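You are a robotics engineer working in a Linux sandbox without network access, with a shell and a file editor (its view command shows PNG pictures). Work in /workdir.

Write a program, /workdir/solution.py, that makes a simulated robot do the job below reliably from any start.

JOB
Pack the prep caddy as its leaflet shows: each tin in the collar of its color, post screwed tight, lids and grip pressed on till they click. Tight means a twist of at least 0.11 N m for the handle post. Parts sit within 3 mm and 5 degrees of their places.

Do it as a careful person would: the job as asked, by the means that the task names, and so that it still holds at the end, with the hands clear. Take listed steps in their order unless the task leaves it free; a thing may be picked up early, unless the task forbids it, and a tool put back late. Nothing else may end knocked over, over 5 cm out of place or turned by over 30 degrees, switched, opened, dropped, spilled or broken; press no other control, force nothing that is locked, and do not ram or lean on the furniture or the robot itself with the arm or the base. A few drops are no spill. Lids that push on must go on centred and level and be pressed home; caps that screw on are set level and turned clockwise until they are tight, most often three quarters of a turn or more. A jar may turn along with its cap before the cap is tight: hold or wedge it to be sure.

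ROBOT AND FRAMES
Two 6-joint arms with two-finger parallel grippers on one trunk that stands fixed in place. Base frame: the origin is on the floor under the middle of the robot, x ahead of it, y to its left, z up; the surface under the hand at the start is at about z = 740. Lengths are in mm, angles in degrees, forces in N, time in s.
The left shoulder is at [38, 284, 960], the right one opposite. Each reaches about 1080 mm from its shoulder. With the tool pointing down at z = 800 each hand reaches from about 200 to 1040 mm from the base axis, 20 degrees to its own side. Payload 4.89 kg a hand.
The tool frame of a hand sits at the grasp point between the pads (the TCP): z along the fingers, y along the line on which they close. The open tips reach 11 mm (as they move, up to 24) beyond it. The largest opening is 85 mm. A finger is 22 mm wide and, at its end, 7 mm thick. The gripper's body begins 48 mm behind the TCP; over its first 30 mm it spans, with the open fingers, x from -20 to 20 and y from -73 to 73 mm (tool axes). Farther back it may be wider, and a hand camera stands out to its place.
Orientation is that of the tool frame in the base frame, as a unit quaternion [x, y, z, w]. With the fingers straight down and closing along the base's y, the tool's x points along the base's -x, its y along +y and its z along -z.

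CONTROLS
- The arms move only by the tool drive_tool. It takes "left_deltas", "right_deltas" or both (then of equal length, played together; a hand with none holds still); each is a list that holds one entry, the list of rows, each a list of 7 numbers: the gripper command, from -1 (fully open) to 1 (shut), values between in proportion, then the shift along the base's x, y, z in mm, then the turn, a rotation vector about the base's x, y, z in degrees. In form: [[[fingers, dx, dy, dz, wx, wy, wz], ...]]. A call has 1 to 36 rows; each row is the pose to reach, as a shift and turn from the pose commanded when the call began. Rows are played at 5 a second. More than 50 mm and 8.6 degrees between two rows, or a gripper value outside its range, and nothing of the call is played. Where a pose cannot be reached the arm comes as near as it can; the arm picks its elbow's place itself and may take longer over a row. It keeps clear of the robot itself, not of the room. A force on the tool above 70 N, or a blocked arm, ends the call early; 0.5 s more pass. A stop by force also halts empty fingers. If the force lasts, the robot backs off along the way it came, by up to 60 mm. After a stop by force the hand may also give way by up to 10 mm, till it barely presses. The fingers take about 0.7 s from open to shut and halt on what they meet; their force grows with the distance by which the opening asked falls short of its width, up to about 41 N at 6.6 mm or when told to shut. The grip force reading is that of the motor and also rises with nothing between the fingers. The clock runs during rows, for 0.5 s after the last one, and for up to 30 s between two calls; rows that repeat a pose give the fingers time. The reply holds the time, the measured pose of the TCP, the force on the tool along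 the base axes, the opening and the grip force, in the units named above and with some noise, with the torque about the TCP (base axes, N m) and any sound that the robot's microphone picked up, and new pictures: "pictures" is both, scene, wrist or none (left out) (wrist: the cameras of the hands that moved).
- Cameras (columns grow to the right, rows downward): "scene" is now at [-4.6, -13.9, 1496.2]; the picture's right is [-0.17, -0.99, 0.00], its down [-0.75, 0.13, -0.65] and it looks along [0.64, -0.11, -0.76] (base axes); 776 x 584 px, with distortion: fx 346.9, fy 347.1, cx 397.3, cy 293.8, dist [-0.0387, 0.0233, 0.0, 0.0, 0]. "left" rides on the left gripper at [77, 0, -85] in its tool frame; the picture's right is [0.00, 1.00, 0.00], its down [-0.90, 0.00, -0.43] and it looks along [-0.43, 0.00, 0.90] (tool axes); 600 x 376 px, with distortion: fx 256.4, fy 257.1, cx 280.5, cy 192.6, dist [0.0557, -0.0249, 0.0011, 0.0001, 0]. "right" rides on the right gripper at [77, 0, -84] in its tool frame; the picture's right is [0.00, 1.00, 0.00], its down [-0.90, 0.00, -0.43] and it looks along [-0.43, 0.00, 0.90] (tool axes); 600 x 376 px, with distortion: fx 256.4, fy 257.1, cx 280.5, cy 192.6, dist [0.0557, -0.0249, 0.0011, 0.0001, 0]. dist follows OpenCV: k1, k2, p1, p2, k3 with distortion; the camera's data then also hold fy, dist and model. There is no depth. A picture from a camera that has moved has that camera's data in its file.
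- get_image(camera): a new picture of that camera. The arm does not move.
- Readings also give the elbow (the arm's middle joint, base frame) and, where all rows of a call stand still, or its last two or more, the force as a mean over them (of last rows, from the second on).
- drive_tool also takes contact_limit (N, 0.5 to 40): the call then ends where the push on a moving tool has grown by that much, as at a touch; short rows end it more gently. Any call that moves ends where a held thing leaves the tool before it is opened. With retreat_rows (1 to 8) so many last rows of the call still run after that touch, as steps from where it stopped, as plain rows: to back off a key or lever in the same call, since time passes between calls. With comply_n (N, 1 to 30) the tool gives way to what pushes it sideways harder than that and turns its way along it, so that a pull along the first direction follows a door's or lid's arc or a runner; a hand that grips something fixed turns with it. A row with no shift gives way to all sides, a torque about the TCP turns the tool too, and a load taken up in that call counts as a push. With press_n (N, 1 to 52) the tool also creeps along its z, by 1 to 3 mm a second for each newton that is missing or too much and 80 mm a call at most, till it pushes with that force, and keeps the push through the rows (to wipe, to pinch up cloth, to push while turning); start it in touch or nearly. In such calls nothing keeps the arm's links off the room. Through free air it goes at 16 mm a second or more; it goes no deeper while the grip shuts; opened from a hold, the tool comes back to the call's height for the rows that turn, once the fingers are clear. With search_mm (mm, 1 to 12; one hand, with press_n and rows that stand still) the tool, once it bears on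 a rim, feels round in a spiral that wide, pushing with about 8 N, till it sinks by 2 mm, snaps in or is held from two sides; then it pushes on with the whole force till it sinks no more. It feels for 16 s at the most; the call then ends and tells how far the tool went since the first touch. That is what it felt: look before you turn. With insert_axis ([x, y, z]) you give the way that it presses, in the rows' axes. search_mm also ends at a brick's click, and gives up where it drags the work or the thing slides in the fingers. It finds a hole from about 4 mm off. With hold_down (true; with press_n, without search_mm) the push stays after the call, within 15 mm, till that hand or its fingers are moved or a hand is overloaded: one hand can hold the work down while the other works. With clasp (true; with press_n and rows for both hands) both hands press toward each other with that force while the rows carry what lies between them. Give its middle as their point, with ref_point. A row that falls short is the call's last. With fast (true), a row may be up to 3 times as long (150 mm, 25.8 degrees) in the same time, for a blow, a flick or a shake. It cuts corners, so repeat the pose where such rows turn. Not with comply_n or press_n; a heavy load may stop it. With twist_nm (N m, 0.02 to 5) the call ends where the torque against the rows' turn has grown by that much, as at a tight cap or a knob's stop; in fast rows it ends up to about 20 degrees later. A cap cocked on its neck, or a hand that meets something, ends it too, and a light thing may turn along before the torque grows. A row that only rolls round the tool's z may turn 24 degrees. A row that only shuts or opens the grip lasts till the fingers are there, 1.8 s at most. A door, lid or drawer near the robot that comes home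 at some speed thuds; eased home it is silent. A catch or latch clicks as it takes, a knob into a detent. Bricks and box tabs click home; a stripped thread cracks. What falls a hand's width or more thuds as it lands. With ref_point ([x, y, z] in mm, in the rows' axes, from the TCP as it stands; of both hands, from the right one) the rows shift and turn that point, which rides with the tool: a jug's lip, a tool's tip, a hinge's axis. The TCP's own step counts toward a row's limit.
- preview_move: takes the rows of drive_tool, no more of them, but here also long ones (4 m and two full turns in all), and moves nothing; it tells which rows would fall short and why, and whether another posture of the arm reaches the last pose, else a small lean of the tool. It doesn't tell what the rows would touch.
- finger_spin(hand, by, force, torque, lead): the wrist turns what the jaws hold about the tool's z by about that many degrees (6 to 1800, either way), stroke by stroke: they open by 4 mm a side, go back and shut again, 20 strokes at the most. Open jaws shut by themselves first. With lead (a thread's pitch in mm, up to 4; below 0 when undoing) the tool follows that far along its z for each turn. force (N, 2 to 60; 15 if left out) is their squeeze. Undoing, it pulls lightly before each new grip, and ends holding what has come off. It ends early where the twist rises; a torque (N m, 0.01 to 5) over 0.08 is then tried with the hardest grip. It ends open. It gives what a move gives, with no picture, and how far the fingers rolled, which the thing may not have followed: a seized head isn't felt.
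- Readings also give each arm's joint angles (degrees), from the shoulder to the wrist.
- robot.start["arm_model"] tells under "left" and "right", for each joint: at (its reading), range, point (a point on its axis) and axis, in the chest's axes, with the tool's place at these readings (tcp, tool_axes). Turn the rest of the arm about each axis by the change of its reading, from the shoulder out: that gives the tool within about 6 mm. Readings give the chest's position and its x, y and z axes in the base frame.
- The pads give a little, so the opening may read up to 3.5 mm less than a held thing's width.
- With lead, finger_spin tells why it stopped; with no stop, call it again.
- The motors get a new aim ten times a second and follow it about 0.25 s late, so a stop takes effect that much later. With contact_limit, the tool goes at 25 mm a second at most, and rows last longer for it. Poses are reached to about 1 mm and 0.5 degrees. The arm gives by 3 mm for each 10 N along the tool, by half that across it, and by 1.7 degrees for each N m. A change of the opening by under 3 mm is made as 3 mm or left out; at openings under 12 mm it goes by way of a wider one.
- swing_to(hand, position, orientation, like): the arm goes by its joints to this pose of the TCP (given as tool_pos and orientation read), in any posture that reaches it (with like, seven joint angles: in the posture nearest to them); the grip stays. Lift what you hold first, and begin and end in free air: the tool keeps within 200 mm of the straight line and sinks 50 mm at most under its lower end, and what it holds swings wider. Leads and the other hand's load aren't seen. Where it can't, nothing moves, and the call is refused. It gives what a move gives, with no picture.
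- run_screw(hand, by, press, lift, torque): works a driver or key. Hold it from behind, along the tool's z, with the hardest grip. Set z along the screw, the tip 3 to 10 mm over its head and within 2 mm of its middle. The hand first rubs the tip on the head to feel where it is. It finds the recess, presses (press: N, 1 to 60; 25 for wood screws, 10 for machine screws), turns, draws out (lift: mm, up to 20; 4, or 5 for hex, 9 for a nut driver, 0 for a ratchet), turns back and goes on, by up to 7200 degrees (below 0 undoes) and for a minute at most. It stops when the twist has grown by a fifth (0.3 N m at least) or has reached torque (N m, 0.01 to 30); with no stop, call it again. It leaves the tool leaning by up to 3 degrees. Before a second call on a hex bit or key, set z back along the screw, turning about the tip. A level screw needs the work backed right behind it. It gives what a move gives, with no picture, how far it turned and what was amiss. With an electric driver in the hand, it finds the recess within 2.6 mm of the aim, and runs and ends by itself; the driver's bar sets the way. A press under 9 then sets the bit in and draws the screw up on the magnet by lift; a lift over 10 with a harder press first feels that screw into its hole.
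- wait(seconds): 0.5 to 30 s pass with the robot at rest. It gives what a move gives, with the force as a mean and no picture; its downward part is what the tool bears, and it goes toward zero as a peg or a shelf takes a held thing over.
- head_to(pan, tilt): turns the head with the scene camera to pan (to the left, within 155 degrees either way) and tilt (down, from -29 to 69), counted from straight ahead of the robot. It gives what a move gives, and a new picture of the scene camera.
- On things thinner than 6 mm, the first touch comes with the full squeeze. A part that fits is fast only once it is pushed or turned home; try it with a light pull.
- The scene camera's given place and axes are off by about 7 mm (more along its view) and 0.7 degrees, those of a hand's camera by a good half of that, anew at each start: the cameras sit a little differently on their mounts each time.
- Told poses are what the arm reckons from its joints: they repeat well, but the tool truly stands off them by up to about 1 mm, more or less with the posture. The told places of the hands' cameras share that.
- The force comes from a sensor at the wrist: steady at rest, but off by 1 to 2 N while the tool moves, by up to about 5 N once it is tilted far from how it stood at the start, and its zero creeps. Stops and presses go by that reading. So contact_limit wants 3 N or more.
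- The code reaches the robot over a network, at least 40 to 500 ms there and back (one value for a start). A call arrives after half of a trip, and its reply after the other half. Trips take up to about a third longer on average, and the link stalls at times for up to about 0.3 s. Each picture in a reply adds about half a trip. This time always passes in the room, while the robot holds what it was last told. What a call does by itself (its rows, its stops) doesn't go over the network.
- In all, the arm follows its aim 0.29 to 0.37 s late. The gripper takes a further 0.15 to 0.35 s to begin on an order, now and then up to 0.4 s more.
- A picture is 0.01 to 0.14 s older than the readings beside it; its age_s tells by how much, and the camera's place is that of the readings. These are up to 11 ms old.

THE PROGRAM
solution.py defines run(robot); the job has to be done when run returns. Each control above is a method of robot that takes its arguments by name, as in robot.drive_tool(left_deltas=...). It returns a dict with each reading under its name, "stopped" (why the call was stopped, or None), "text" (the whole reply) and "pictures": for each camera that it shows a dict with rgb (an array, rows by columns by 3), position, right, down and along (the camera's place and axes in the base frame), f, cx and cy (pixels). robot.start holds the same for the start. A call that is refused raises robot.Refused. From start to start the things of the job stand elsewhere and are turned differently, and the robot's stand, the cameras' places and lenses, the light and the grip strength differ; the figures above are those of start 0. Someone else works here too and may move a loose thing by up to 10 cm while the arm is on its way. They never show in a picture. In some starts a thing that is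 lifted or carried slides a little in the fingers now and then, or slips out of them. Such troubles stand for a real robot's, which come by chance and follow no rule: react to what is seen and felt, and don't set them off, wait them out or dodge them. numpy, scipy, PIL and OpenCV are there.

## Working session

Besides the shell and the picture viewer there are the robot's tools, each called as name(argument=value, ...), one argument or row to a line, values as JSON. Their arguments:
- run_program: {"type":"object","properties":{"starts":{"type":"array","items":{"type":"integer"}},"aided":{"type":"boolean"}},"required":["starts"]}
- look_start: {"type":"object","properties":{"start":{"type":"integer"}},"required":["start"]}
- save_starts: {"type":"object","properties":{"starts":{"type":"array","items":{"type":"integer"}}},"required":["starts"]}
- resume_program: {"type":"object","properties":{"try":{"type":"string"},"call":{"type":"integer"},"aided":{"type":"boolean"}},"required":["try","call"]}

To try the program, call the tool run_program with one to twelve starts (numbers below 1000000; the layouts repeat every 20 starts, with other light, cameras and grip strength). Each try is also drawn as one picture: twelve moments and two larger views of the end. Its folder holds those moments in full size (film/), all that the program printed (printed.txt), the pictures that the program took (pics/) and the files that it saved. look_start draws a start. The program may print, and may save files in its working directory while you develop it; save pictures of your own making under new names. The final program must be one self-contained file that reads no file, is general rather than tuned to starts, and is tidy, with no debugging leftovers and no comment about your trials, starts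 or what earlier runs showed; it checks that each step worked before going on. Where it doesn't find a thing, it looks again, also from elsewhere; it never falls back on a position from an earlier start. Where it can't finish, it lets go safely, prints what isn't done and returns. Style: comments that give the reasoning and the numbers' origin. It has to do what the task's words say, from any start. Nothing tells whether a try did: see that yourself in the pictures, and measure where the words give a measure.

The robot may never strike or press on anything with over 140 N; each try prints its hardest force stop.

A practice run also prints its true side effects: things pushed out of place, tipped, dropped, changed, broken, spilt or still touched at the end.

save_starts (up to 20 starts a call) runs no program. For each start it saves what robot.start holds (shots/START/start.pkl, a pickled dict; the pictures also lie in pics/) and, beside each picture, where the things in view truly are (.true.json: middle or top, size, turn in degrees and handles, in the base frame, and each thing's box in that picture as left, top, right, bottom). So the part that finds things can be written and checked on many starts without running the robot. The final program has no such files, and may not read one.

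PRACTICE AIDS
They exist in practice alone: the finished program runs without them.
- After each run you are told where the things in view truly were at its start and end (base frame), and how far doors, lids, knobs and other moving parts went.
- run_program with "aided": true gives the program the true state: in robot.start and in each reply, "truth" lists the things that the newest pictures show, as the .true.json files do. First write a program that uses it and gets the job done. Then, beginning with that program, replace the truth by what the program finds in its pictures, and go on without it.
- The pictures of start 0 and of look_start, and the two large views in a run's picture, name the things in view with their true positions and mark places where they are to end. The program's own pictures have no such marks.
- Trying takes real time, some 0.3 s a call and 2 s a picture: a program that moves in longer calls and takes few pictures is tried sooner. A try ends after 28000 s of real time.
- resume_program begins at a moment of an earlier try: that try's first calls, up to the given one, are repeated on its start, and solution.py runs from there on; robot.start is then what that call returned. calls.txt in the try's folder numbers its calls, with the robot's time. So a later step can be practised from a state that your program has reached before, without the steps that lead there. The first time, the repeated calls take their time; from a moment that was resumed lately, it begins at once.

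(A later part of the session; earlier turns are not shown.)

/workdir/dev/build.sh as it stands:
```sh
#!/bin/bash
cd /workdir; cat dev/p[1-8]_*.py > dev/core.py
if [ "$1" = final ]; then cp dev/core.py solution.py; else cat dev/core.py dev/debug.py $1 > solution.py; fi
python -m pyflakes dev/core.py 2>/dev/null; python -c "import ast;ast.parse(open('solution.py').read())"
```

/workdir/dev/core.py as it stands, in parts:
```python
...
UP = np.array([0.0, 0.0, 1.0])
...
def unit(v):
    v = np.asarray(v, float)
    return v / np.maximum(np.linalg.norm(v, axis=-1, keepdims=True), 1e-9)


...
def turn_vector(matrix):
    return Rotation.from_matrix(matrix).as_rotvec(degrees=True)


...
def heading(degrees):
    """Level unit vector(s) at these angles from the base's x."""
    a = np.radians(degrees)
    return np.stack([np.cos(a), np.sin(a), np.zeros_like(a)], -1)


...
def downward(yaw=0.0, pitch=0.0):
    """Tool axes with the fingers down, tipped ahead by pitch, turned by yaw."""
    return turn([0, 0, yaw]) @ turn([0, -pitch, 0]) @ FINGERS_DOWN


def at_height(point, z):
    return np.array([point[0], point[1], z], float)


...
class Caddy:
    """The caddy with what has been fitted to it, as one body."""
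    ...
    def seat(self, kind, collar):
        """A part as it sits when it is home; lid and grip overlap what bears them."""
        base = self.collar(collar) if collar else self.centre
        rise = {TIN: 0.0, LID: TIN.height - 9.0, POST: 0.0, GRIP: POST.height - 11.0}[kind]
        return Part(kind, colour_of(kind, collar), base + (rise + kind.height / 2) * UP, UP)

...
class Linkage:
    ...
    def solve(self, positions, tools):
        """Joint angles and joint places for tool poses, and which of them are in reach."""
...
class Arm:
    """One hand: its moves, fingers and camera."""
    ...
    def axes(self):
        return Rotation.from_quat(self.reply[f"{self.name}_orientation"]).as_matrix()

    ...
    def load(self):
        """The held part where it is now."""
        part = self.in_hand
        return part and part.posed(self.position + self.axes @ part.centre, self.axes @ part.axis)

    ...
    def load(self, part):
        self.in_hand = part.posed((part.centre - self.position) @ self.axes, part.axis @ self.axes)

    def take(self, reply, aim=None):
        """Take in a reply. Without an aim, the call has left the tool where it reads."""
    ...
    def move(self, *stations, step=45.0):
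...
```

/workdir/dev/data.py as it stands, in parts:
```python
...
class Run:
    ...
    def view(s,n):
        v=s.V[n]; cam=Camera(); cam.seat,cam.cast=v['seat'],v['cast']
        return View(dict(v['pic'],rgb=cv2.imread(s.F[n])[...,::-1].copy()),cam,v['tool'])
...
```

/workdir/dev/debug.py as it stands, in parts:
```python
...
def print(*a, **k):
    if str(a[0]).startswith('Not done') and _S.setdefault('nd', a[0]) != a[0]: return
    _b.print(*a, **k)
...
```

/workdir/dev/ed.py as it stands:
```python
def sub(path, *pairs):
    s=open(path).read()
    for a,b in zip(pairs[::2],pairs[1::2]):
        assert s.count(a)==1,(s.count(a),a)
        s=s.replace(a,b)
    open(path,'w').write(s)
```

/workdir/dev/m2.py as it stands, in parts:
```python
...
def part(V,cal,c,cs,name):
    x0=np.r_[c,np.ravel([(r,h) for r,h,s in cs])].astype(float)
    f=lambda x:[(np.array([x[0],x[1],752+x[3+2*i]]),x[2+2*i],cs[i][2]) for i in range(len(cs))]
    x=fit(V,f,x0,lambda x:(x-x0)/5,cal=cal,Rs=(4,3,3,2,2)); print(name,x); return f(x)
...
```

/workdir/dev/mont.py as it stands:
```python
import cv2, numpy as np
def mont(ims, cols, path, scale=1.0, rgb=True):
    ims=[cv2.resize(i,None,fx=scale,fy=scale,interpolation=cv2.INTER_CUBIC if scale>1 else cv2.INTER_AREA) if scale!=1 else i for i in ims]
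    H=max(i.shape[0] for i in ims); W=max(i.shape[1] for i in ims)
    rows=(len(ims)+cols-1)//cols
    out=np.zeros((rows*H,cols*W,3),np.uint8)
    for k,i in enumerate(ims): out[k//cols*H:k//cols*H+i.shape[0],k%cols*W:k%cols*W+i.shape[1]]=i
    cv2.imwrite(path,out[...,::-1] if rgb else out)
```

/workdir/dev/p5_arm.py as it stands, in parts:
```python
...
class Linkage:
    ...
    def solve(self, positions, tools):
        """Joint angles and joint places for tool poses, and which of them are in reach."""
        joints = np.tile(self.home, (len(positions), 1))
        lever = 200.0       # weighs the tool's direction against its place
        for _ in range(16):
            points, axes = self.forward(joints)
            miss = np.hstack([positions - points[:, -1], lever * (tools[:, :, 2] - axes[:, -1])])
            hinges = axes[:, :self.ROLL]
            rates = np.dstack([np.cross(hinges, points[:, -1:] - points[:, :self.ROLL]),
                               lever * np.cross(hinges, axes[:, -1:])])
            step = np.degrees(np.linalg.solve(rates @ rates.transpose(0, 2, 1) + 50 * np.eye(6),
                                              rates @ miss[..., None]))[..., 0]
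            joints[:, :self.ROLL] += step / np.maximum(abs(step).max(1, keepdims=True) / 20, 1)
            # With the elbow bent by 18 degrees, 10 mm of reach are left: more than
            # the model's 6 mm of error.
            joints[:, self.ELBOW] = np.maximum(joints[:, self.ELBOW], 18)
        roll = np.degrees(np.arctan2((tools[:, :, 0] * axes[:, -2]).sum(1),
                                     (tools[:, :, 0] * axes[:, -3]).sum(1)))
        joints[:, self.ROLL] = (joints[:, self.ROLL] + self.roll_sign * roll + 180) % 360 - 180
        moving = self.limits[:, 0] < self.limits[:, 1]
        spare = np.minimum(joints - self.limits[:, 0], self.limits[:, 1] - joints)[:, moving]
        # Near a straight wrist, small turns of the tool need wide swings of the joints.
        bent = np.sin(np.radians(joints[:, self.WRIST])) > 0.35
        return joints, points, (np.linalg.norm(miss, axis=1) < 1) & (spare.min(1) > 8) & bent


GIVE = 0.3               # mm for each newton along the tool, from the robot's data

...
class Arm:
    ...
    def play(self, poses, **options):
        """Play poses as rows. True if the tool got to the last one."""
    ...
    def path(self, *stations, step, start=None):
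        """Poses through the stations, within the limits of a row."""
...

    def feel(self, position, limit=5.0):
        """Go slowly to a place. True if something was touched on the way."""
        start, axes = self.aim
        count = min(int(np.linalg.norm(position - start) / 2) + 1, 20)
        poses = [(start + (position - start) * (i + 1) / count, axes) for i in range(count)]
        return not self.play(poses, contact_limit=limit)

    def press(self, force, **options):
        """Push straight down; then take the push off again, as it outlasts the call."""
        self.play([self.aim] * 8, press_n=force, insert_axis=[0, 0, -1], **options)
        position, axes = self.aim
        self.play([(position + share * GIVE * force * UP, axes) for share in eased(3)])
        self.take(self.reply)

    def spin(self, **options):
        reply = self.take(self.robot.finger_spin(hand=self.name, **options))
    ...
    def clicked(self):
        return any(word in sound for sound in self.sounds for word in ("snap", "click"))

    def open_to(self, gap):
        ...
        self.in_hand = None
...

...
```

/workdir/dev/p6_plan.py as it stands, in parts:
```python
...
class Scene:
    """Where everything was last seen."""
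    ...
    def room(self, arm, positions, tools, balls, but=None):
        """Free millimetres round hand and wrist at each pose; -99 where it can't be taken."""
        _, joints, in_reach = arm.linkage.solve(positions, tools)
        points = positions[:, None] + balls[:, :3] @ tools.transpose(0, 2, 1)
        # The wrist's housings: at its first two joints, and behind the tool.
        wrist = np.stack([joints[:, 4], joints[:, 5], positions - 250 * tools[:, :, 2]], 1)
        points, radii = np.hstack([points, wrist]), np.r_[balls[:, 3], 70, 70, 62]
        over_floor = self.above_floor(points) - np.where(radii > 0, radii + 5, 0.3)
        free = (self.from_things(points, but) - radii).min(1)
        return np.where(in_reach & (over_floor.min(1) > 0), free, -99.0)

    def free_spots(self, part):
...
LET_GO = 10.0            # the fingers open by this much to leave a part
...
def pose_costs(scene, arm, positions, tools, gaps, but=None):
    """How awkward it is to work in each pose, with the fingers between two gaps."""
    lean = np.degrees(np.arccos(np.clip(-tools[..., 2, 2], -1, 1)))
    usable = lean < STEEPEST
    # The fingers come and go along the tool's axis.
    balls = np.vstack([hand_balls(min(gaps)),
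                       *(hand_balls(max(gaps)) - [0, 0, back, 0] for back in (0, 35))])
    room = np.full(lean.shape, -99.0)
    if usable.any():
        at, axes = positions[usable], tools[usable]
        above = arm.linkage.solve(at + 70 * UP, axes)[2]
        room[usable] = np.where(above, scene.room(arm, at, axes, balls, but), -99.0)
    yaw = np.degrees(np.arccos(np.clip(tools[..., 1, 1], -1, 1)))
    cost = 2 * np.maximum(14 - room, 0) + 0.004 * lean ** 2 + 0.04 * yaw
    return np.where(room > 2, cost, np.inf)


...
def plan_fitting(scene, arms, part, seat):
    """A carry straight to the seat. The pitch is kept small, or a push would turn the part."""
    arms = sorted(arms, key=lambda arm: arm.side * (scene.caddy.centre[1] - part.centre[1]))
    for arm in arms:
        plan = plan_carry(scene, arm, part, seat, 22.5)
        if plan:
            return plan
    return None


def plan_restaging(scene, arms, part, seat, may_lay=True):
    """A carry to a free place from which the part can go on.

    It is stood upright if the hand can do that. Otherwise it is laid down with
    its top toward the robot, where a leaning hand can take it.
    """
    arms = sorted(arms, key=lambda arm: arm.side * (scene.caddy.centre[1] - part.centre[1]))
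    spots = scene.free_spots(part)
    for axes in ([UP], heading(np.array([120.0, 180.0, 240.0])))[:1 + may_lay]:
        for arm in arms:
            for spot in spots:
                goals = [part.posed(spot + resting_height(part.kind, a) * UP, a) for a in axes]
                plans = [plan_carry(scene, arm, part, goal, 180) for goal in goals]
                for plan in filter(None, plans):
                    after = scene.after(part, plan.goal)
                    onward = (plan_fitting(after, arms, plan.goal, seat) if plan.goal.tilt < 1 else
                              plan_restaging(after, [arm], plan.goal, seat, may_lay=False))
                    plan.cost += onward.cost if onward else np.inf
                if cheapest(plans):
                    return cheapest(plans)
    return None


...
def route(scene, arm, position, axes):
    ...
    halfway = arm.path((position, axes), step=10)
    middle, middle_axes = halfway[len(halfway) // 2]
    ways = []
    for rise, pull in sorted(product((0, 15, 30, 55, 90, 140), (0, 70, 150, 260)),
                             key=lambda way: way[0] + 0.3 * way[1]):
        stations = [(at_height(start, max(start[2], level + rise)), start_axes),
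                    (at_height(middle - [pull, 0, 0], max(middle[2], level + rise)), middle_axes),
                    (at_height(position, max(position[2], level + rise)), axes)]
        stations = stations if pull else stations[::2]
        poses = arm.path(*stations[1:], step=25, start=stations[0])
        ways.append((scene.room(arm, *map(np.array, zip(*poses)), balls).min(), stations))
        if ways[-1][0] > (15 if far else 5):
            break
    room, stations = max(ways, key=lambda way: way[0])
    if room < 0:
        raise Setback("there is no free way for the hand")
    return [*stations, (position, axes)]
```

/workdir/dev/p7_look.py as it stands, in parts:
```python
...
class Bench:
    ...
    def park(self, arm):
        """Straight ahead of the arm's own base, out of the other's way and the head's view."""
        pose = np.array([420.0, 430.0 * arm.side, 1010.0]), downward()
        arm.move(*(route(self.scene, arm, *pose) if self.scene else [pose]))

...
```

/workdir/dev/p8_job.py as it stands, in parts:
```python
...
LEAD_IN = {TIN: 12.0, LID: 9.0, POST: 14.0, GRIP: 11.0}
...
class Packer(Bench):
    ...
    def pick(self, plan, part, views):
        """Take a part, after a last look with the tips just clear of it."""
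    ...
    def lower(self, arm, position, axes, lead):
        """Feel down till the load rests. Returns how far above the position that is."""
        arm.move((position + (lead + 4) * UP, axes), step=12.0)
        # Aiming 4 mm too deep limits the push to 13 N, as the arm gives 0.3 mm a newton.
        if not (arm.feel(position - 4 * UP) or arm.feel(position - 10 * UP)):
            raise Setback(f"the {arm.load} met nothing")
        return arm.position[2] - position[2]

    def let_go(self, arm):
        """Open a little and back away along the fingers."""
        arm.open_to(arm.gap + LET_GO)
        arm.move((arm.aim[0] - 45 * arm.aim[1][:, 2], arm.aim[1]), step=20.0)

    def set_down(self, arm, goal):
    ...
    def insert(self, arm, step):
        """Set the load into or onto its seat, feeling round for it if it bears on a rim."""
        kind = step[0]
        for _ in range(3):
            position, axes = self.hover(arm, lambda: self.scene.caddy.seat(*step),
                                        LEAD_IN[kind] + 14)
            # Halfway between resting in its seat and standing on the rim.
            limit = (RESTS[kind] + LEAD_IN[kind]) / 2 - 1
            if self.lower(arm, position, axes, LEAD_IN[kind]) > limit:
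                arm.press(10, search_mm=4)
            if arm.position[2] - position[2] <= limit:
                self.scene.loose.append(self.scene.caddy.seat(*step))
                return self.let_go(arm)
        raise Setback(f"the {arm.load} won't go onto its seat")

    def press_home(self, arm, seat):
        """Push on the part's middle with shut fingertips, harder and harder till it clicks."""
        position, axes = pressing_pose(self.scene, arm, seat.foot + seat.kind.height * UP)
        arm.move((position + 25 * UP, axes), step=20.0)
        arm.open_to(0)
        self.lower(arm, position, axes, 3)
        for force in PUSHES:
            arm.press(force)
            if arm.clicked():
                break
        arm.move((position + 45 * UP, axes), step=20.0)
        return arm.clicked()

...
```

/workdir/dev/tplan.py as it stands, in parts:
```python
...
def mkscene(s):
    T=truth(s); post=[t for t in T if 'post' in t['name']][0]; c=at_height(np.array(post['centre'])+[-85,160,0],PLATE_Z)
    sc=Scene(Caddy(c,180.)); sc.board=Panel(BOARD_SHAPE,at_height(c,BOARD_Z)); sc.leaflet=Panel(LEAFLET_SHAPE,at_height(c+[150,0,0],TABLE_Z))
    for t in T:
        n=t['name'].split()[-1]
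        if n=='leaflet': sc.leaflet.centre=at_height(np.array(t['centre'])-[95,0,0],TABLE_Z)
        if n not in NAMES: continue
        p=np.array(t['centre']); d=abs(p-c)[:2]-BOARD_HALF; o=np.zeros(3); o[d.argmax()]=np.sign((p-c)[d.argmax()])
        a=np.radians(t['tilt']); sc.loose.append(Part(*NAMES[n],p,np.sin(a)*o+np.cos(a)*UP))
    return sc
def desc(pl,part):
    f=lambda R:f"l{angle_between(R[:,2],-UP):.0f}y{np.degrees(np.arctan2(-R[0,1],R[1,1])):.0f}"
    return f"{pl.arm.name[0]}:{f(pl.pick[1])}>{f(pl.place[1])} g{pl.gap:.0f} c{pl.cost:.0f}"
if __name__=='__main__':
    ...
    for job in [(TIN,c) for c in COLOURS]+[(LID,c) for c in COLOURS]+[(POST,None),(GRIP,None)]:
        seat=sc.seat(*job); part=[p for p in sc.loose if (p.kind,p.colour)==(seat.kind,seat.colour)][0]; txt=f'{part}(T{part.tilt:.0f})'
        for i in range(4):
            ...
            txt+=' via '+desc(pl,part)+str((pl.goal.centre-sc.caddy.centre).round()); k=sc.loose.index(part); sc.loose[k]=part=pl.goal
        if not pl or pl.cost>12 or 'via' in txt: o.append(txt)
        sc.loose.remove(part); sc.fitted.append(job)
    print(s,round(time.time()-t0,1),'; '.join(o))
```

run_program(
  starts=[40,45,42],
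  aided=true,
)

```text
start 40: the program ran to its end; ended at 645 s after 304 calls; force stops 0; side effects: none; picture: runs/007_start40/film.png
truly, at the start (base frame, mm): tin of diced onion middle [542.0, 223.0, 775.0], turned 20.0 degrees; tin of diced poblano middle [649.0, 117.0, 775.0], turned 137.0 degrees; tin of diced chile middle [623.0, 195.0, 775.0], turned -90.0 degrees; tin of white beans middle [756.0, 285.0, 775.0], turned -37.0 degrees; tin of minced garlic middle [553.0, 125.0, 775.0], turned -90.0 degrees; window lid middle [468.0, -233.0, 754.0], turned 174.0 degrees; window lid middle [474.0, -369.0, 755.0], turned -16.0 degrees; window lid middle [623.0, -280.0, 758.0], turned -90.0 degrees; window lid middle [558.0, -428.0, 754.0], turned 82.0 degrees; window lid middle [671.0, -365.0, 758.0], turned -34.0 degrees; handle post middle [708.0, -205.0, 806.0], turned -90.0 degrees; ball grip middle [713.0, -270.0, 769.0], turned -90.0 degrees; prep caddy middle [623.0, -45.0, 767.0], turned -90.0 degrees; bamboo prep board middle [623.0, -45.0, 752.0], turned -90.0 degrees; caddy leaflet middle [883.0, -30.0, 873.0], turned -90.0 degrees
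truly, at the end (base frame, mm): tin of diced onion middle [560.0, -45.0, 791.0], turned 45.0 degrees; tin of diced poblano middle [605.0, -108.0, 791.0], turned 103.0 degrees; tin of diced chile middle [678.0, -84.0, 791.0], turned -93.0 degrees; tin of white beans middle [678.0, -6.0, 791.0], turned -38.0 degrees; tin of minced garlic middle [604.0, 18.0, 791.0], turned -90.0 degrees; window lid middle [468.0, -233.0, 754.0], turned 175.0 degrees; window lid middle [474.0, -369.0, 755.0], turned -15.0 degrees; window lid middle [560.0, -45.0, 811.0], turned -88.0 degrees; window lid middle [558.0, -429.0, 754.0], turned 81.0 degrees; window lid middle [671.0, -365.0, 758.0], turned -34.0 degrees; handle post middle [708.0, -205.0, 806.0], turned -90.0 degrees; ball grip middle [713.0, -270.0, 769.0], turned -90.0 degrees
Setback: it slipped out of the fingers.
Setback: it slipped out of the fingers.
Setback: a move ended early: out of reach.
Setback: a move ended early: out of reach.
Setback: a move ended early: out of reach.
Setback: a move ended early: out of reach.
Setback: a move ended early: out of reach.
Setback: a move ended early: out of reach.
Gave up, as a move ended early: out of reach.
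Not done: the lid of the purple collar.

start 45: the program ran to its end; ended at 298 s after 140 calls; force stops 0; side effects: none; picture: runs/007_start45/film.png
truly, at the start (base frame, mm): tin of diced onion middle [604.0, 309.0, 775.0], turned -82.0 degrees; tin of diced poblano middle [656.0, 178.0, 775.0], turned -89.0 degrees; tin of diced chile middle [435.0, 229.0, 763.0], turned 88.0 degrees; tin of white beans middle [717.0, 275.0, 775.0], turned 36.0 degrees; tin of minced garlic middle [570.0, 200.0, 775.0], turned 160.0 degrees; window lid middle [630.0, -323.0, 758.0], turned -56.0 degrees; window lid middle [514.0, -238.0, 758.0], turned -14.0 degrees; window lid middle [705.0, -227.0, 758.0], turned -138.0 degrees; window lid middle [521.0, -343.0, 758.0], turned -76.0 degrees; window lid middle [708.0, -305.0, 758.0], turned -90.0 degrees; handle post middle [708.0, -155.0, 806.0], turned -90.0 degrees; ball grip middle [575.0, -162.0, 769.0], turned -153.0 degrees; prep caddy middle [623.0, 5.0, 767.0], turned -90.0 degrees; bamboo prep board middle [623.0, 5.0, 752.0], turned -90.0 degrees; caddy leaflet middle [868.0, 5.0, 873.0], turned -90.0 degrees
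truly, at the end (base frame, mm): tin of diced onion middle [557.0, 5.0, 791.0], turned -81.0 degrees; tin of diced poblano middle [603.0, -58.0, 791.0], turned -89.0 degrees; tin of diced chile middle [435.0, 229.0, 763.0], turned 88.0 degrees; tin of white beans middle [676.0, 44.0, 791.0], turned 36.0 degrees; tin of minced garlic middle [602.0, 68.0, 791.0], turned 160.0 degrees; window lid middle [630.0, -323.0, 758.0], turned -56.0 degrees; window lid middle [514.0, -238.0, 758.0], turned -14.0 degrees; window lid middle [705.0, -227.0, 758.0], turned -138.0 degrees; window lid middle [521.0, -343.0, 758.0], turned -76.0 degrees; window lid middle [708.0, -305.0, 758.0], turned -90.0 degrees; handle post middle [708.0, -155.0, 806.0], turned -90.0 degrees; ball grip middle [575.0, -162.0, 769.0], turned -153.0 degrees; prep caddy middle [623.0, 5.0, 767.0], turned -90.0 degrees; bamboo prep board middle [623.0, 5.0, 752.0], turned -90.0 degrees
Setback: a move ended early: out of reach.
Setback: a move ended early: out of reach.
Setback: a move ended early: out of reach.
Setback: a move ended early: out of reach.
Setback: a move ended early: out of reach.
Setback: a move ended early: out of reach.
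Gave up, as a move ended early: out of reach.
CRASH ree_hand
    return self.let_go(arm)
           ~~~~~~~~~~~^^^^^
  File "solution.py", line 1571, in let_go
    arm.move((arm.aim[0] - 45 * arm.aim[1][:, 2], arm.aim[1]), step=20.0)
    ~~~~~~~~^^^^^^^^^^^^^^^^^^^^^^^^^^^^^^^^^^^^^^^^^^^^^^^^^^^^^^^^^^^^^
  File "solution.py", line 978, in move
    raise Setback(f"a move ended early: {reason}")
<run_path>.Setback: a move ended early: out of reach

start 42: the program ran to its end; ended at 216 s after 101 calls; force stops 0; side effects: none; picture: runs/007_start42/film.png
truly, at the start (base frame, mm): tin of diced onion middle [831.0, 242.0, 775.0], turned 124.0 degrees; tin of diced poblano middle [864.0, 95.0, 775.0], turned 89.0 degrees; tin of diced chile middle [754.0, 215.0, 775.0], turned 97.0 degrees; tin of white beans middle [964.0, 184.0, 763.0], turned -81.0 degrees; tin of minced garlic middle [703.0, 75.0, 775.0], turned -90.0 degrees; window lid middle [626.0, -264.0, 756.0], turned 69.0 degrees; window lid middle [750.0, -336.0, 758.0], turned -164.0 degrees; window lid middle [658.0, -437.0, 758.0], turned -78.0 degrees; window lid middle [896.0, -467.0, 754.0], turned 147.0 degrees; window lid middle [886.0, -370.0, 758.0], turned 40.0 degrees; handle post middle [858.0, -255.0, 806.0], turned -90.0 degrees; ball grip middle [776.0, -264.0, 769.0], turned -68.0 degrees; prep caddy middle [773.0, -95.0, 767.0], turned -90.0 degrees; bamboo prep board middle [773.0, -95.0, 752.0], turned -90.0 degrees
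truly, at the end (base frame, mm): tin of diced onion middle [831.0, 242.0, 775.0], turned 124.0 degrees; tin of diced poblano middle [752.0, -158.0, 791.0], turned -16.0 degrees; tin of diced chile middle [754.0, 215.0, 775.0], turned 97.0 degrees; tin of white beans middle [964.0, 184.0, 763.0], turned -81.0 degrees; tin of minced garlic middle [753.0, -32.0, 791.0], turned -90.0 degrees; window lid middle [626.0, -264.0, 756.0], turned 69.0 degrees; window lid middle [750.0, -336.0, 758.0], turned -164.0 degrees; window lid middle [658.0, -437.0, 758.0], turned -78.0 degrees; window lid middle [896.0, -467.0, 754.0], turned 147.0 degrees; window lid middle [886.0, -370.0, 758.0], turned 40.0 degrees; handle post middle [858.0, -255.0, 806.0], turned -90.0 degrees; ball grip middle [776.0, -264.0, 769.0], turned -68.0 degrees; prep caddy middle [773.0, -95.0, 767.0], turned -90.0 degrees; bamboo prep board middle [773.0, -95.0, 752.0], turned -90.0 degrees; caddy leaflet middle [1018.0, -95.0, 873.0], turned -90.0 degrees
Setback: there is no free way for the hand.
Setback: there is no free way for the hand.
Setback: a move ended early: out of reach.
Setback: a move ended early: out of reach.
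Setback: a move ended early: out of reach.
Setback: a move ended early: out of reach.
Gave up, as a move ended early: out of reach.
CRASH ree_hand
    return self.let_go(arm)
           ~~~~~~~~~~~^^^^^
  File "solution.py", line 1571, in let_go
    arm.move((arm.aim[0] - 45 * arm.aim[1][:, 2], arm.aim[1]), step=20.0)
    ~~~~~~~~^^^^^^^^^^^^^^^^^^^^^^^^^^^^^^^^^^^^^^^^^^^^^^^^^^^^^^^^^^^^^
  File "solution.py", line 978, in move
    raise Setback(f"a move ended early: {reason}")
<run_path>.Setback: a move ended early: out of reach
```

```bash
cd /workdir; grep -B6 -m1 "out of reach" runs/007_start40/log.txt | cut -c1-400; echo; grep -B6 -A8 -m1 "out of reach" runs/007_start45/log.txt | cut -c1-400; echo; grep -B6 -A22 -m1 "SETBACK" runs/007_start42/log.txt | cut -c1-300; grep -n -A3 -B3 "search\|felt" runs/003_start0/printed.txt | cut -c1-260 | head -30; python - <<'E'
import pickle
s=pickle.load(open('shots/0/start.pkl','rb')); print(s['arm_model']['left']['range'])
E
```

```text
[200 418s]      r {'contact_limit': 5.0} [557.7, -44.6, 835.5] F [-0.1, -0.5, 0.3] gap 54.3 TOUCH 
[200 418s]   proud 7.7
[201 436s]      r {'press_n': 10, 'search_mm': 4} [556.8, -43.3, 828.2] F [-0.5, -0.4, 8.7] gap 54.3 the right tool went since the first touch: [-0.8, 1.3, -1.0]
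[208 447s]      r {'contact_limit': 5.0} [557.1, -44.6, 842.8] F [0.0, -0.2, 2.1] gap 0.0 TOUCH 
[208 447s]   proud 1.3
[209 449s]      r {'press_n': 25} [557.5, -44.6, 840.9] F [-5.2, -3.3, 23.9] gap 0.0 heard: snap
[212 454s]   SETBACK a move ended early: out of reach ['advance', 'finish', 'press_home', 'move']

[114 250s]   proud -0.7
[117 253s]   caddy [622.3   5.5 768. ] 180.6 0.74
[117 253s]   sits True green tin [ 0.3 -0.5  0. ] 0.75
[117 253s] STEP tin red red tin[432.6 228.7 764. ] t90.0@2 q0.49
[123 272s]   seen red tin[434.5 229.  764. ] t90.0@180 q0.59 d [ 1.8  0.2 -0. ]
[123 272s]   plan left lean37 yaw-0 gap 70.0 cost 40 RESTAGE red tin[421.1 223.4 763. ] t0.0@0 q0.59
[125 278s]      l {} [392.1, 229.3, 850.2] F [-1.7, -1.6, -1.5] gap 70.8 left hand out of reach, approached as far as the arm can: row 13 (row 13: the arm would meet the robot's body; short by 22.0 mm and 0.0 degrees)
[126 279s]   SETBACK a move ended early: out of reach ['advance', 'pick', 'travel', 'move']
[128 282s]      l {} [392.2, 229.4, 850.2] F [-1.9, -1.6, -1.3] gap 80.8 left hand out of reach, approached as far as the arm can: row 1 (row 1: the arm would meet the robot's body; short by 7.0 mm and 0.0 degrees)
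[129 284s]   SETBACK a move ended early: out of reach ['pack', 'free_hand', 'let_go', 'move']
[131 286s]      l {} [392.2, 229.4, 850.2] F [-1.7, -1.8, -1.7] gap 85.2 left hand out of reach, approached as far as the arm can: row 1 (row 1: the arm would meet the robot's body; short by 7.0 mm and 0.0 degrees)
[132 287s]   SETBACK a move ended early: out of reach ['pack', 'free_hand', 'let_go', 'move']
[133 288s]      l {} [392.2, 229.4, 850.2] F [-1.6, -1.5, -1.5] gap 85.2 left hand out of reach, approached as far as the arm can: row 1 (row 1: the arm would meet the robot's body; short by 7.0 mm and 0.0 degrees)
[134 290s]   SETBACK a move ended early: out of reach ['pack', 'free_hand', 'let_go', 'move']
[135 291s]      l {} [392.2, 229.4, 850.2] F [-1.8, -1.7, -1.5] gap 85.2 left hand out of reach, approached as far as the arm can: row 1 (row 1: the arm would meet the robot's body; short by 7.0 mm and 0.0 degrees)

[81 180s]   caddy [772.8 -94.6 768. ] 179.6 0.76
[84 192s]      l {'contact_limit': 5.0} [751.9, -156.5, 808.8] F [-1.1, -0.1, 0.5] gap 48.0 TOUCH 
[84 192s]   proud 0.3
[87 195s]   caddy [772.8 -94.4 768. ] 179.7 0.81
[87 195s]   sits True green tin [-0.7 -0.1 -0.4] 0.78
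[87 195s] STEP tin red red tin[753.3 215.1 775. ] t0.0@123 q0.70
[87 195s]   SETBACK there is no free way for the hand ['inspect', 'watch', 'travel', 'route']
[89 199s] STEP tin red red tin[753.3 215.1 775. ] t0.0@123 q0.70
[89 199s]   SETBACK there is no free way for the hand ['inspect', 'watch', 'travel', 'route']
[91 202s]      l {} [750.3, -155.9, 936.2] F [-0.6, 0.6, -1.2] gap 77.6 left hand out of reach, approached as far as the arm can: row 4 (row 4: joint 3 at its end (1 is at the shoulder); short by 8.0 mm and 0.0 degrees)
[92 204s]   SETBACK a move ended early: out of reach ['pack', 'free_hand', 'let_go', 'move']
[94 206s]      l {} [748.1, -154.3, 950.4] F [-1.1, 0.5, -1.1] gap 85.3 left hand out of reach, approached as far as the arm can: row 2 (row 2: joint 3 at its end (1 is at the shoulder); short by 9.0 mm and 0.0 degrees)
[95 208s]   SETBACK a move ended early: out of reach ['pack', 'free_hand', 'let_go', 'move']
[96 209s]      l {} [746.1, -152.9, 963.9] F [-0.9, 0.3, -0.4] gap 85.3 left hand out of reach, approached as far as the arm can: row 2 (row 2: joint 3 at its end (1 is at the shoulder); short by 9.0 mm and 0.0 degrees)
[97 210s]   SETBACK a move ended early: out of reach ['pack', 'free_hand', 'let_go', 'move']
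[98 212s]      l {} [744.1, -151.3, 978.9] F [-0.8, -0.2, -0.8] gap 85.3 left hand out of reach, approached as far as the arm can: row 2 (row 2: joint 3 at its end (1 is at the shoulder); short by 9.0 mm and 0.0 degrees)
[99 213s]   SETBACK a move ended early: out of reach ['pack', 'free_hand', 'let_go', 'move']
[100 214s]      l {} [742.6, -149.5, 992.0] F [-0.5, -0.7, -1.2] gap 85.3 left hand out of reach, approached as far as the arm can: row 2 (row 2: joint 3 at its end (1 is at the shoulder); short by 9.0 mm and 0.0 degrees)
[101 216s]   SETBACK a move ended early: out of reach ['run', 'free_hand', 'let_go', 'move']
[101 216s] Traceback (most recent call last):
  File "solution.py", line 1691, in run
    packer.pack()
    ~~~~~~~~~~~^^
  File "solution.py", line 1678, in pack
    self.free_hand()
    ~~~~~~~~~~~~~~^^
  File "solution.py", line 1661, in free_hand
    return self.let_go(arm)
           ~~~~~~~~~~~^^^^^
[[-170.0, 170.0], [-95.0, 112.0], [0.0, 0.0], [2.0, 164.0], [-66.0, 273.0], [-170.0, 170.0], [-175.0, 175.0]]
```

```bash
cd /workdir && cat > dev/e4.py <<'E'
def run(robot):
    arm=Arm(robot,'right'); arm.fingers=1.0
    def rows(dz,n=3,**k):
        r=robot.drive_tool(right_deltas=[[[1,0,0,dz,0,0,0]]*n],**k); print(dz,list(k),r['right_tool_pos'],r['right_ft_force'],r['stopped'],[l for l in r['text'].split('\n') if 'command' in l or 'short' in l]); arm.take(r)
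    rows(0,8,press_n=25,insert_axis=[0,0,-1]); rows(0); rows(5); rows(5); rows(10); rows(-30,contact_limit=4)
    rows(0,8,press_n=52,insert_axis=[0,0,-1],comply_n=3); rows(0); rows(10); rows(10); rows(10)
    rows(45); arm.move((np.array([420.,-430,1010]),downward()))
    out=[]
    for y in (-560,-420,-300,-200,-100,0,150):
        for z,yaw,pitch in ((850,0,37),(780,0,52),(850,0,0),(980,0,0),(820,60,45),(820,-60,45)):
            p=np.array([600.,y,z]); R=downward(yaw,pitch); w=turn_vector(R@arm.axes.T)
            xs=np.arange(600,100,-15)
            r=robot.preview_move(right_deltas=[[[float(v) for v in (1,*(np.array([x,y,z])-arm.position),*w)] for x in xs]])
            out.append((y,z,yaw,pitch,r['text']))
    print(list(r)); _pk.dump(out,open('prev.pkl','wb'))
E
dev/build.sh dev/e4.py; sed -n '207,209p' runs/007_start40/calls.txt
```

```text
207 444.8 s drive_tool
208 446.6 s drive_tool
209 449.0 s drive_tool
```

resume_program(
  try="007_start40",
  call=208,
  aided=true,
)

```text
start 40: the program ran to its end; ended at 472 s after 55 calls; force stops 0; side effects: none; picture: runs/008_start40/film.png
truly, at the start (base frame, mm): tin of diced onion middle [542.0, 223.0, 775.0], turned 20.0 degrees; tin of diced poblano middle [649.0, 117.0, 775.0], turned 137.0 degrees; tin of diced chile middle [623.0, 195.0, 775.0], turned -90.0 degrees; tin of white beans middle [756.0, 285.0, 775.0], turned -37.0 degrees; tin of minced garlic middle [553.0, 125.0, 775.0], turned -90.0 degrees; window lid middle [468.0, -233.0, 754.0], turned 174.0 degrees; window lid middle [474.0, -369.0, 755.0], turned -16.0 degrees; window lid middle [623.0, -280.0, 758.0], turned -90.0 degrees; window lid middle [558.0, -428.0, 754.0], turned 82.0 degrees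; window lid middle [671.0, -365.0, 758.0], turned -34.0 degrees; handle post middle [708.0, -205.0, 806.0], turned -90.0 degrees; ball grip middle [713.0, -270.0, 769.0], turned -90.0 degrees; prep caddy middle [623.0, -45.0, 767.0], turned -90.0 degrees; bamboo prep board middle [623.0, -45.0, 752.0], turned -90.0 degrees; caddy leaflet middle [883.0, -30.0, 873.0], turned -90.0 degrees
truly, at the end (base frame, mm): tin of diced onion middle [557.0, -44.0, 791.0], turned 44.0 degrees; tin of diced poblano middle [603.0, -108.0, 791.0], turned 103.0 degrees; tin of diced chile middle [677.0, -84.0, 791.0], turned -94.0 degrees; tin of white beans middle [677.0, -6.0, 791.0], turned -38.0 degrees; tin of minced garlic middle [603.0, 18.0, 791.0], turned -90.0 degrees; window lid middle [468.0, -233.0, 754.0], turned 175.0 degrees; window lid middle [474.0, -369.0, 755.0], turned -15.0 degrees; window lid middle [557.0, -44.0, 811.0], turned -88.0 degrees; window lid middle [558.0, -429.0, 754.0], turned 82.0 degrees; window lid middle [671.0, -365.0, 758.0], turned -34.0 degrees; handle post middle [708.0, -205.0, 806.0], turned -90.0 degrees; ball grip middle [713.0, -270.0, 769.0], turned -90.0 degrees
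0 ['press_n', 'insert_axis'] [557.6, -44.5, 841.0] [-5.2, -3.3, 23.9] None []
0 [] [557.7, -44.5, 841.0] [-4.7, -3.3, 23.8] None []
5 [] [557.5, -44.5, 841.2] [-0.9, -1.9, 14.6] None []
5 [] [557.5, -44.5, 841.5] [-0.6, -0.6, 4.1] None []
10 [] [556.9, -44.7, 851.2] [-0.1, -0.6, -0.2] None []
-30 ['contact_limit'] [556.9, -44.7, 841.3] [-0.5, -0.3, 2.1] stopped in row 1 (right hand): the force on the tool changed by as much as was asked; the commanded pose now lies on the row's line, as far along as the tool got ["stopped in row 1 (right hand): the force on the tool changed by as much as was asked; the commanded pose now lies on the row's line, as far along as the tool got"]
0 ['press_n', 'insert_axis', 'comply_n'] [556.9, -44.6, 840.6] [-3.6, -1.7, 50.7] None []
0 [] [557.0, -44.7, 840.6] [-3.5, -1.7, 50.6] None []
10 [] [556.9, -44.8, 840.9] [1.1, 1.4, 28.9] None []
10 [] [555.9, -45.4, 841.4] [4.1, 1.2, 8.4] None []
10 [] [554.1, -46.5, 847.5] [0.0, -0.5, 0.0] None []
45 [] [554.2, -46.5, 892.6] [-0.3, -0.4, 0.0] None []
['stopped', 'text', 'right hand would fall short', 'truth', 'pictures']
```

```bash
cd /workdir && cat > dev/t.py <<'E'
from data import *
import re
O=pickle.load(open('runs/008_start40/prev.pkl','rb')); print(O[0][4][:420])
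class Rb: pass
r=Rb(); r.start=pickle.load(open('shots/0/start.pkl','rb')); arm=Arm(r,'right')
np.set_printoptions(precision=0)
for y,z,yaw,pitch,t in O:
    m=re.search(r'rows? (\d+)',t)
    if not m: print(y,z,yaw,pitch,'free'); continue
    x=600-15*(int(m.group(1))-1); j,p,ok=arm.linkage.solve(np.array([[x,y,z]],float),downward(yaw,pitch)[None])
    why=re.search(r'row \d+: ([^;]*)',t)
    print(y,z,yaw,pitch,'x',x,why and why.group(1)[-22:],ok[0],j[0,[0,1,3,4,5]].round().astype(int),'w1',p[0,4].round().astype(int),'w2',p[0,5].round().astype(int))
E
python dev/t.py
```

```text
right hand would fall short: row 12, 13, 14, 15, 16, 17, 18, 19, 20, 21, 22, 23, 24, 25, 26, 27, 28, 29, 30, 31, 32, 33, 34 (row 12: the arm would meet the robot's body; short by 4.0 mm and 0.0 degrees; no clear posture reaches the last pose from here; it does with the tool turned by [24.0, 0.0, 18.0] degrees about the base axes)
-560 850 0 37 x 435  meet the robot's body False [-61   3 160 183  58] w1 [ 133 -538 1009] w2 [ 244 -477 1009]
-560 780 0 52 x 480  meet the robot's body False [-61  52 157 240  46] w1 [ 137 -546  877] w2 [ 248 -485  877]
-560 850 0 0 x 225  meet the robot's body False [-79 -39 159 120  90] w1 [  81 -487 1092] w2 [ 205 -462 1092]
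-560 980 0 0 x 150  meet the robot's body True [-111  -65  143   78   90] w1 [  67 -421 1222] w2 [ 186 -467 1222]
-560 820 60 45 x 150  meet the robot's body False [-117   -5  150  100   88] w1 [ -17 -588 1062] w2 [  96 -645 1062]
-560 820 -60 45 x 390  meet the robot's body False [-31  38 162 241 110] w1 [ 174 -481  925] w2 [ 240 -373  925]
-420 850 0 37 x 465  meet the robot's body False [-31  11 161 205  72] w1 [ 182 -485  989] w2 [ 247 -377  989]
-420 780 0 52 x 510  meet the robot's body True [-31  57 154 259  66] w1 [ 196 -494  855] w2 [ 262 -385  855]
-420 850 0 0 x 270  meet the robot's body False [-40 -42 160 118  90] w1 [ 112 -454 1092] w2 [ 193 -356 1092]
-420 980 0 0 x 255  meet the robot's body True [-43 -55 142  87  90] w1 [  95 -443 1222] w2 [ 182 -351 1222]
-420 820 60 45 x 330  meet the robot's body False [-73 -15 160 111  59] w1 [  99 -526 1048] w2 [ 221 -489 1048]
-420 820 -60 45 x 375  meet the robot's body False [  3  27 160 211 129] w1 [ 206 -404  950] w2 [ 198 -277  950]
-300 850 0 37 x 435  meet the robot's body False [ -4  14 160 211  88] w1 [ 202 -422  983] w2 [ 210 -295  983]
-300 780 0 52 x 480  meet the robot's body True [ -4  58 153 262  87] w1 [ 220 -423  850] w2 [ 228 -296  850]
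-300 850 0 0 x 240  meet the robot's body False [ -5 -39 159 120  90] w1 [ 130 -419 1092] w2 [ 140 -292 1092]
-300 980 0 0 x 165  meet the robot's body True [ -8 -68 143  75  90] w1 [  48 -411 1222] w2 [  66 -285 1222]
-300 820 60 45 x 405  meet the robot's body False [-37   4 162 159  45] w1 [ 164 -490 1003] w2 [ 240 -388 1003]
-300 820 -60 45 x 150  meet the robot's body False [ 59  -5 158 127 128] w1 [ 127 -294 1035] w2 [  18 -229 1035]
-200 850 0 37 x 345  meet the robot's body False [ 27  12 160 206 106] w1 [ 182 -351  987] w2 [ 125 -237  987]
-200 780 0 52 x 435  meet the robot's body True [ 22  53 149 253 107] w1 [ 233 -342  853] w2 [ 185 -224  853]
-200 850 0 0 free
-200 980 0 0 free
-200 820 60 45 x 405  meet the robot's body False [-14  21 161 197  47] w1 [ 194 -447  965] w2 [ 226 -324  965]
-200 820 -60 45 x 150  meet the robot's body True [ 68   8 142 118 124] w1 [ 150 -178 1044] w2 [  33 -131 1044]
-100 850 0 37 free
-100 780 0 52 x 420  meet the robot's body True [ 40  47 140 231 121] w1 [ 257 -243  859] w2 [ 175 -146  859]
-100 850 0 0 free
-100 980 0 0 free
-100 820 60 45 x 330  meet the robot's body False [ 11  34 162 229  58] w1 [ 186 -389  936] w2 [ 162 -264  936]
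-100 820 -60 45 x 150  meet the robot's body True [ 73  18 125 110 121] w1 [ 161  -68 1047] w2 [  40  -31 1047]
0 850 0 37 x 135  meet the robot's body True [ 81  15 135 156 126] w1 [ 100 -117 1032] w2 [ -26  -98 1032]
0 780 0 52 x 300  meet the robot's body True [ 65  43 134 205 136] w1 [ 187 -133  881] w2 [ 72 -79 881]
0 850 0 0 free
0 980 0 0 free
0 820 60 45 x 150  meet the robot's body False [ 60  36 156 238  90] w1 [ 138 -274  920] w2 [  29 -209  920]
0 820 -60 45 x 225 uld meet the other arm True [ 69  29 108 105 124] w1 [ 227   23 1044] w2 [ 108   69 1044]
150 850 0 37 x 135  meet the robot's body True [ 84  29 111 144 127] w1 [ 104   37 1035] w2 [ -22   51 1035]
150 780 0 52 x 300  meet the robot's body True [ 72  47 110 179 138] w1 [200  22 891] w2 [ 80  62 891]
150 850 0 0 free
150 980 0 0 x 135 uld meet the other arm True [ 69  13 100 113  90] w1 [ 218   11 1222] w2 [  99   57 1222]
150 820 60 45 x 150  meet the robot's body True [ 71  36 132 213  98] w1 [ 161 -107  921] w2 [ 41 -66 921]
150 820 -60 45 x 315 uld meet the other arm True [ 66  47  76  92 125] w1 [ 311  168 1042] w2 [ 195  219 1042]
```

```bash
cd /workdir && python - <<'E'
import sys; sys.path.insert(0,'dev')
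from ed import sub
sub('dev/p5_arm.py','''        return joints, points, (np.linalg.norm(miss, axis=1) < 1) & (spare.min(1) > 8) & bent
''','''        # Nearer in, the wrist meets its own upper arm or the trunk, by preview_move.
        wrist = points[:, self.WRIST]
        unfolded = (np.hypot(*(wrist - self.points[0]).T[:2]) > 225) & (wrist[:, 0] > 195)
        reached = np.linalg.norm(miss, axis=1) < 1
        return joints, points, reached & (spare.min(1) > 8) & bent & unfolded

    def within_reach(self, position, axes):
        """The pose itself, or the nearest one toward or away from the base that is in reach."""
        outward = unit(at_height(position - self.points[0], 0))
        places = position + np.array([0, -10, 10, -20, 20, -35, 35, -55, 55])[:, None] * outward
        return places[self.solve(places, np.array([axes] * len(places)))[2].argmax()], axes
''','GIVE = 0.3               # mm for each newton along the tool, from the robot\'s data',
'''GIVE = 0.5               # mm that the aim lies deeper than the tool for each newton of push
# The left hand's place of rest: ahead of its arm's base, out of the other's way
# and of the head's view. The right one's is opposite.
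PARKING = np.array([420.0, 430.0, 1010.0])''',
'''        """Push straight down; then take the push off again, as it outlasts the call."""
''','''        """Push straight down, and return the height reached.

        The push would outlast the call, so it is taken off again.
        """
''','''        self.take(self.reply)
''','''        self.take(self.reply)
        return position[2]
''')
sub('dev/p6_plan.py','''        return np.where(in_reach & (over_floor.min(1) > 0), free, -99.0)
''','''        # The other arm is parked, and fills the space from its base to its hand.
        x, y, _ = np.moveaxis(joints[:, 4:], -1, 0)
        apart = np.hypot(np.maximum(x - PARKING[0], 0), y + arm.side * PARKING[1]).min(1) > 220
        return np.where(in_reach & apart & (over_floor.min(1) > 0), free, -99.0)
''','''        above = arm.linkage.solve(at + 70 * UP, axes)[2]''','''        above = arm.linkage.solve(at - 55 * axes[:, :, 2] + 20 * UP, axes)[2]''',
'''    for axes in ([UP], heading(np.array([120.0, 180.0, 240.0])))[:1 + may_lay]:
        for arm in arms:
''','''    for arm in arms:
        for axes in ([UP], heading(np.array([120.0, 180.0, 240.0])))[:1 + may_lay]:
''','''        stations = stations if pull else stations[::2]
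''','''        stations = [arm.linkage.within_reach(*s) for s in (stations if pull else stations[::2])]
''')
sub('dev/p7_look.py','''        """Straight ahead of the arm's own base, out of the other's way and the head's view."""
        pose = np.array([420.0, 430.0 * arm.side, 1010.0]), downward()
''','''        pose = PARKING * [1, arm.side, 1], downward()
''')
sub('dev/p8_job.py','''            if self.lower(arm, position, axes, LEAD_IN[kind]) > limit:
                arm.press(10, search_mm=4)
            if arm.position[2] - position[2] <= limit:
''','''            if (self.lower(arm, position, axes, LEAD_IN[kind]) < limit
                    or arm.press(10, search_mm=4) - position[2] < limit):
''','''        # Aiming 4 mm too deep limits the push to 13 N, as the arm gives 0.3 mm a newton.
        if not (arm.feel(position - 4 * UP) or arm.feel(position - 10 * UP)):''','''        # The arm gives, so aiming 5 mm too deep makes a push of 10 N at most.
        if not (arm.feel(position - 5 * UP) or arm.feel(position - 12 * UP)):''',
'''            arm.press(force)
''','''            # Giving way sideways keeps the push from dragging the caddy.
            arm.press(force, comply_n=3)
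''','''        arm.move((position + 45 * UP, axes), step=20.0)
        return arm.clicked()''','''        arm.back_off(45)
        return arm.clicked()''',
'''        """Open a little and back away along the fingers."""
        arm.open_to(arm.gap + LET_GO)
        arm.move((arm.aim[0] - 45 * arm.aim[1][:, 2], arm.aim[1]), step=20.0)
''','''        arm.open_to(arm.gap + LET_GO)
        arm.back_off(45)
''')
sub('dev/p5_arm.py','''    def feel(self,''','''    def back_off(self, distance):
        """Draw back along the fingers, as far as the arm can, and count anew from there."""
        position, axes = self.aim
        self.play(self.path((position - distance * axes[:, 2], axes), step=20.0))

    def feel(self,''')
E
dev/build.sh; python - <<'E'
import sys; sys.path.insert(0,'dev')
from ed import sub
sub('dev/tplan.py',"sc=Scene(Caddy(c,180.));","sc=Scene(Caddy(c,180.),None,None);","sc.seat(","sc.caddy.seat(","sc.fitted.append(job)","sc.caddy.fitted+=(job,)","if not pl or pl.cost>12 or 'via' in txt","if not pl or pl.cost>45 or 'via' in txt or pl.arm.side*(part.centre[1]-sc.caddy.centre[1])<0",
"{f(pl.pick[1])}>{f(pl.place[1])}","{f(pl.axes)}")
E
python dev/tplan.py | cut -c1-250
```

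```text
[[ 26.15  33.38   0.    96.23 171.53 108.16  19.14]] [26.1, 33.4, 0.0, 96.2, 171.4, 108.1, 19.3]
0 1.9 
1 1.6 
2 4.4 white tin(T88) via l:l18y-1 g70 c65[ 80. 300.   8.] via l:l45y120 g70 c49[ 80. 300.   7.] l:l8y-0 g70 c19
3 1.6 
4 1.7 
5 5.5 red tin(T88) via l:l2y-0 g70 c53[-200.  220.   -4.] via l:l45y60 g70 c42[-200.  220.   -5.] l:l0y-0 g70 c14
6 1.7 
7 5.5 purple tin(T90) via l:l0y-0 g70 c53[-200.  240.   -4.] via l:l45y60 g70 c42[-200.  220.   -5.] l:l0y-0 g70 c14
8 1.9 
9 4.7 white tin(T90) via l:l0y-0 g70 c56[ 40. 280.   8.] via l:l52y-60 g70 c42[ 40. 260.   7.] l:l0y-0 g70 c14
10 1.7 
11 5.4 white tin(T92) via l:l2y-0 g70 c53[-200.  320.   -4.] via l:l45y60 g70 c42[-200.  300.   -5.] l:l0y-0 g70 c14
12 2.1 white tin(T92) via l:l47y90 g70 c44[ 80. 300.   7.] l:l0y-0 g70 c14
13 1.6 
14 1.7 
15 1.6 
16 1.7 
17 2.0 white tin(T90) via l:l45y90 g70 c43[-20. 300.   7.] l:l0y-0 g70 c14
18 1.7 
19 1.8 
```

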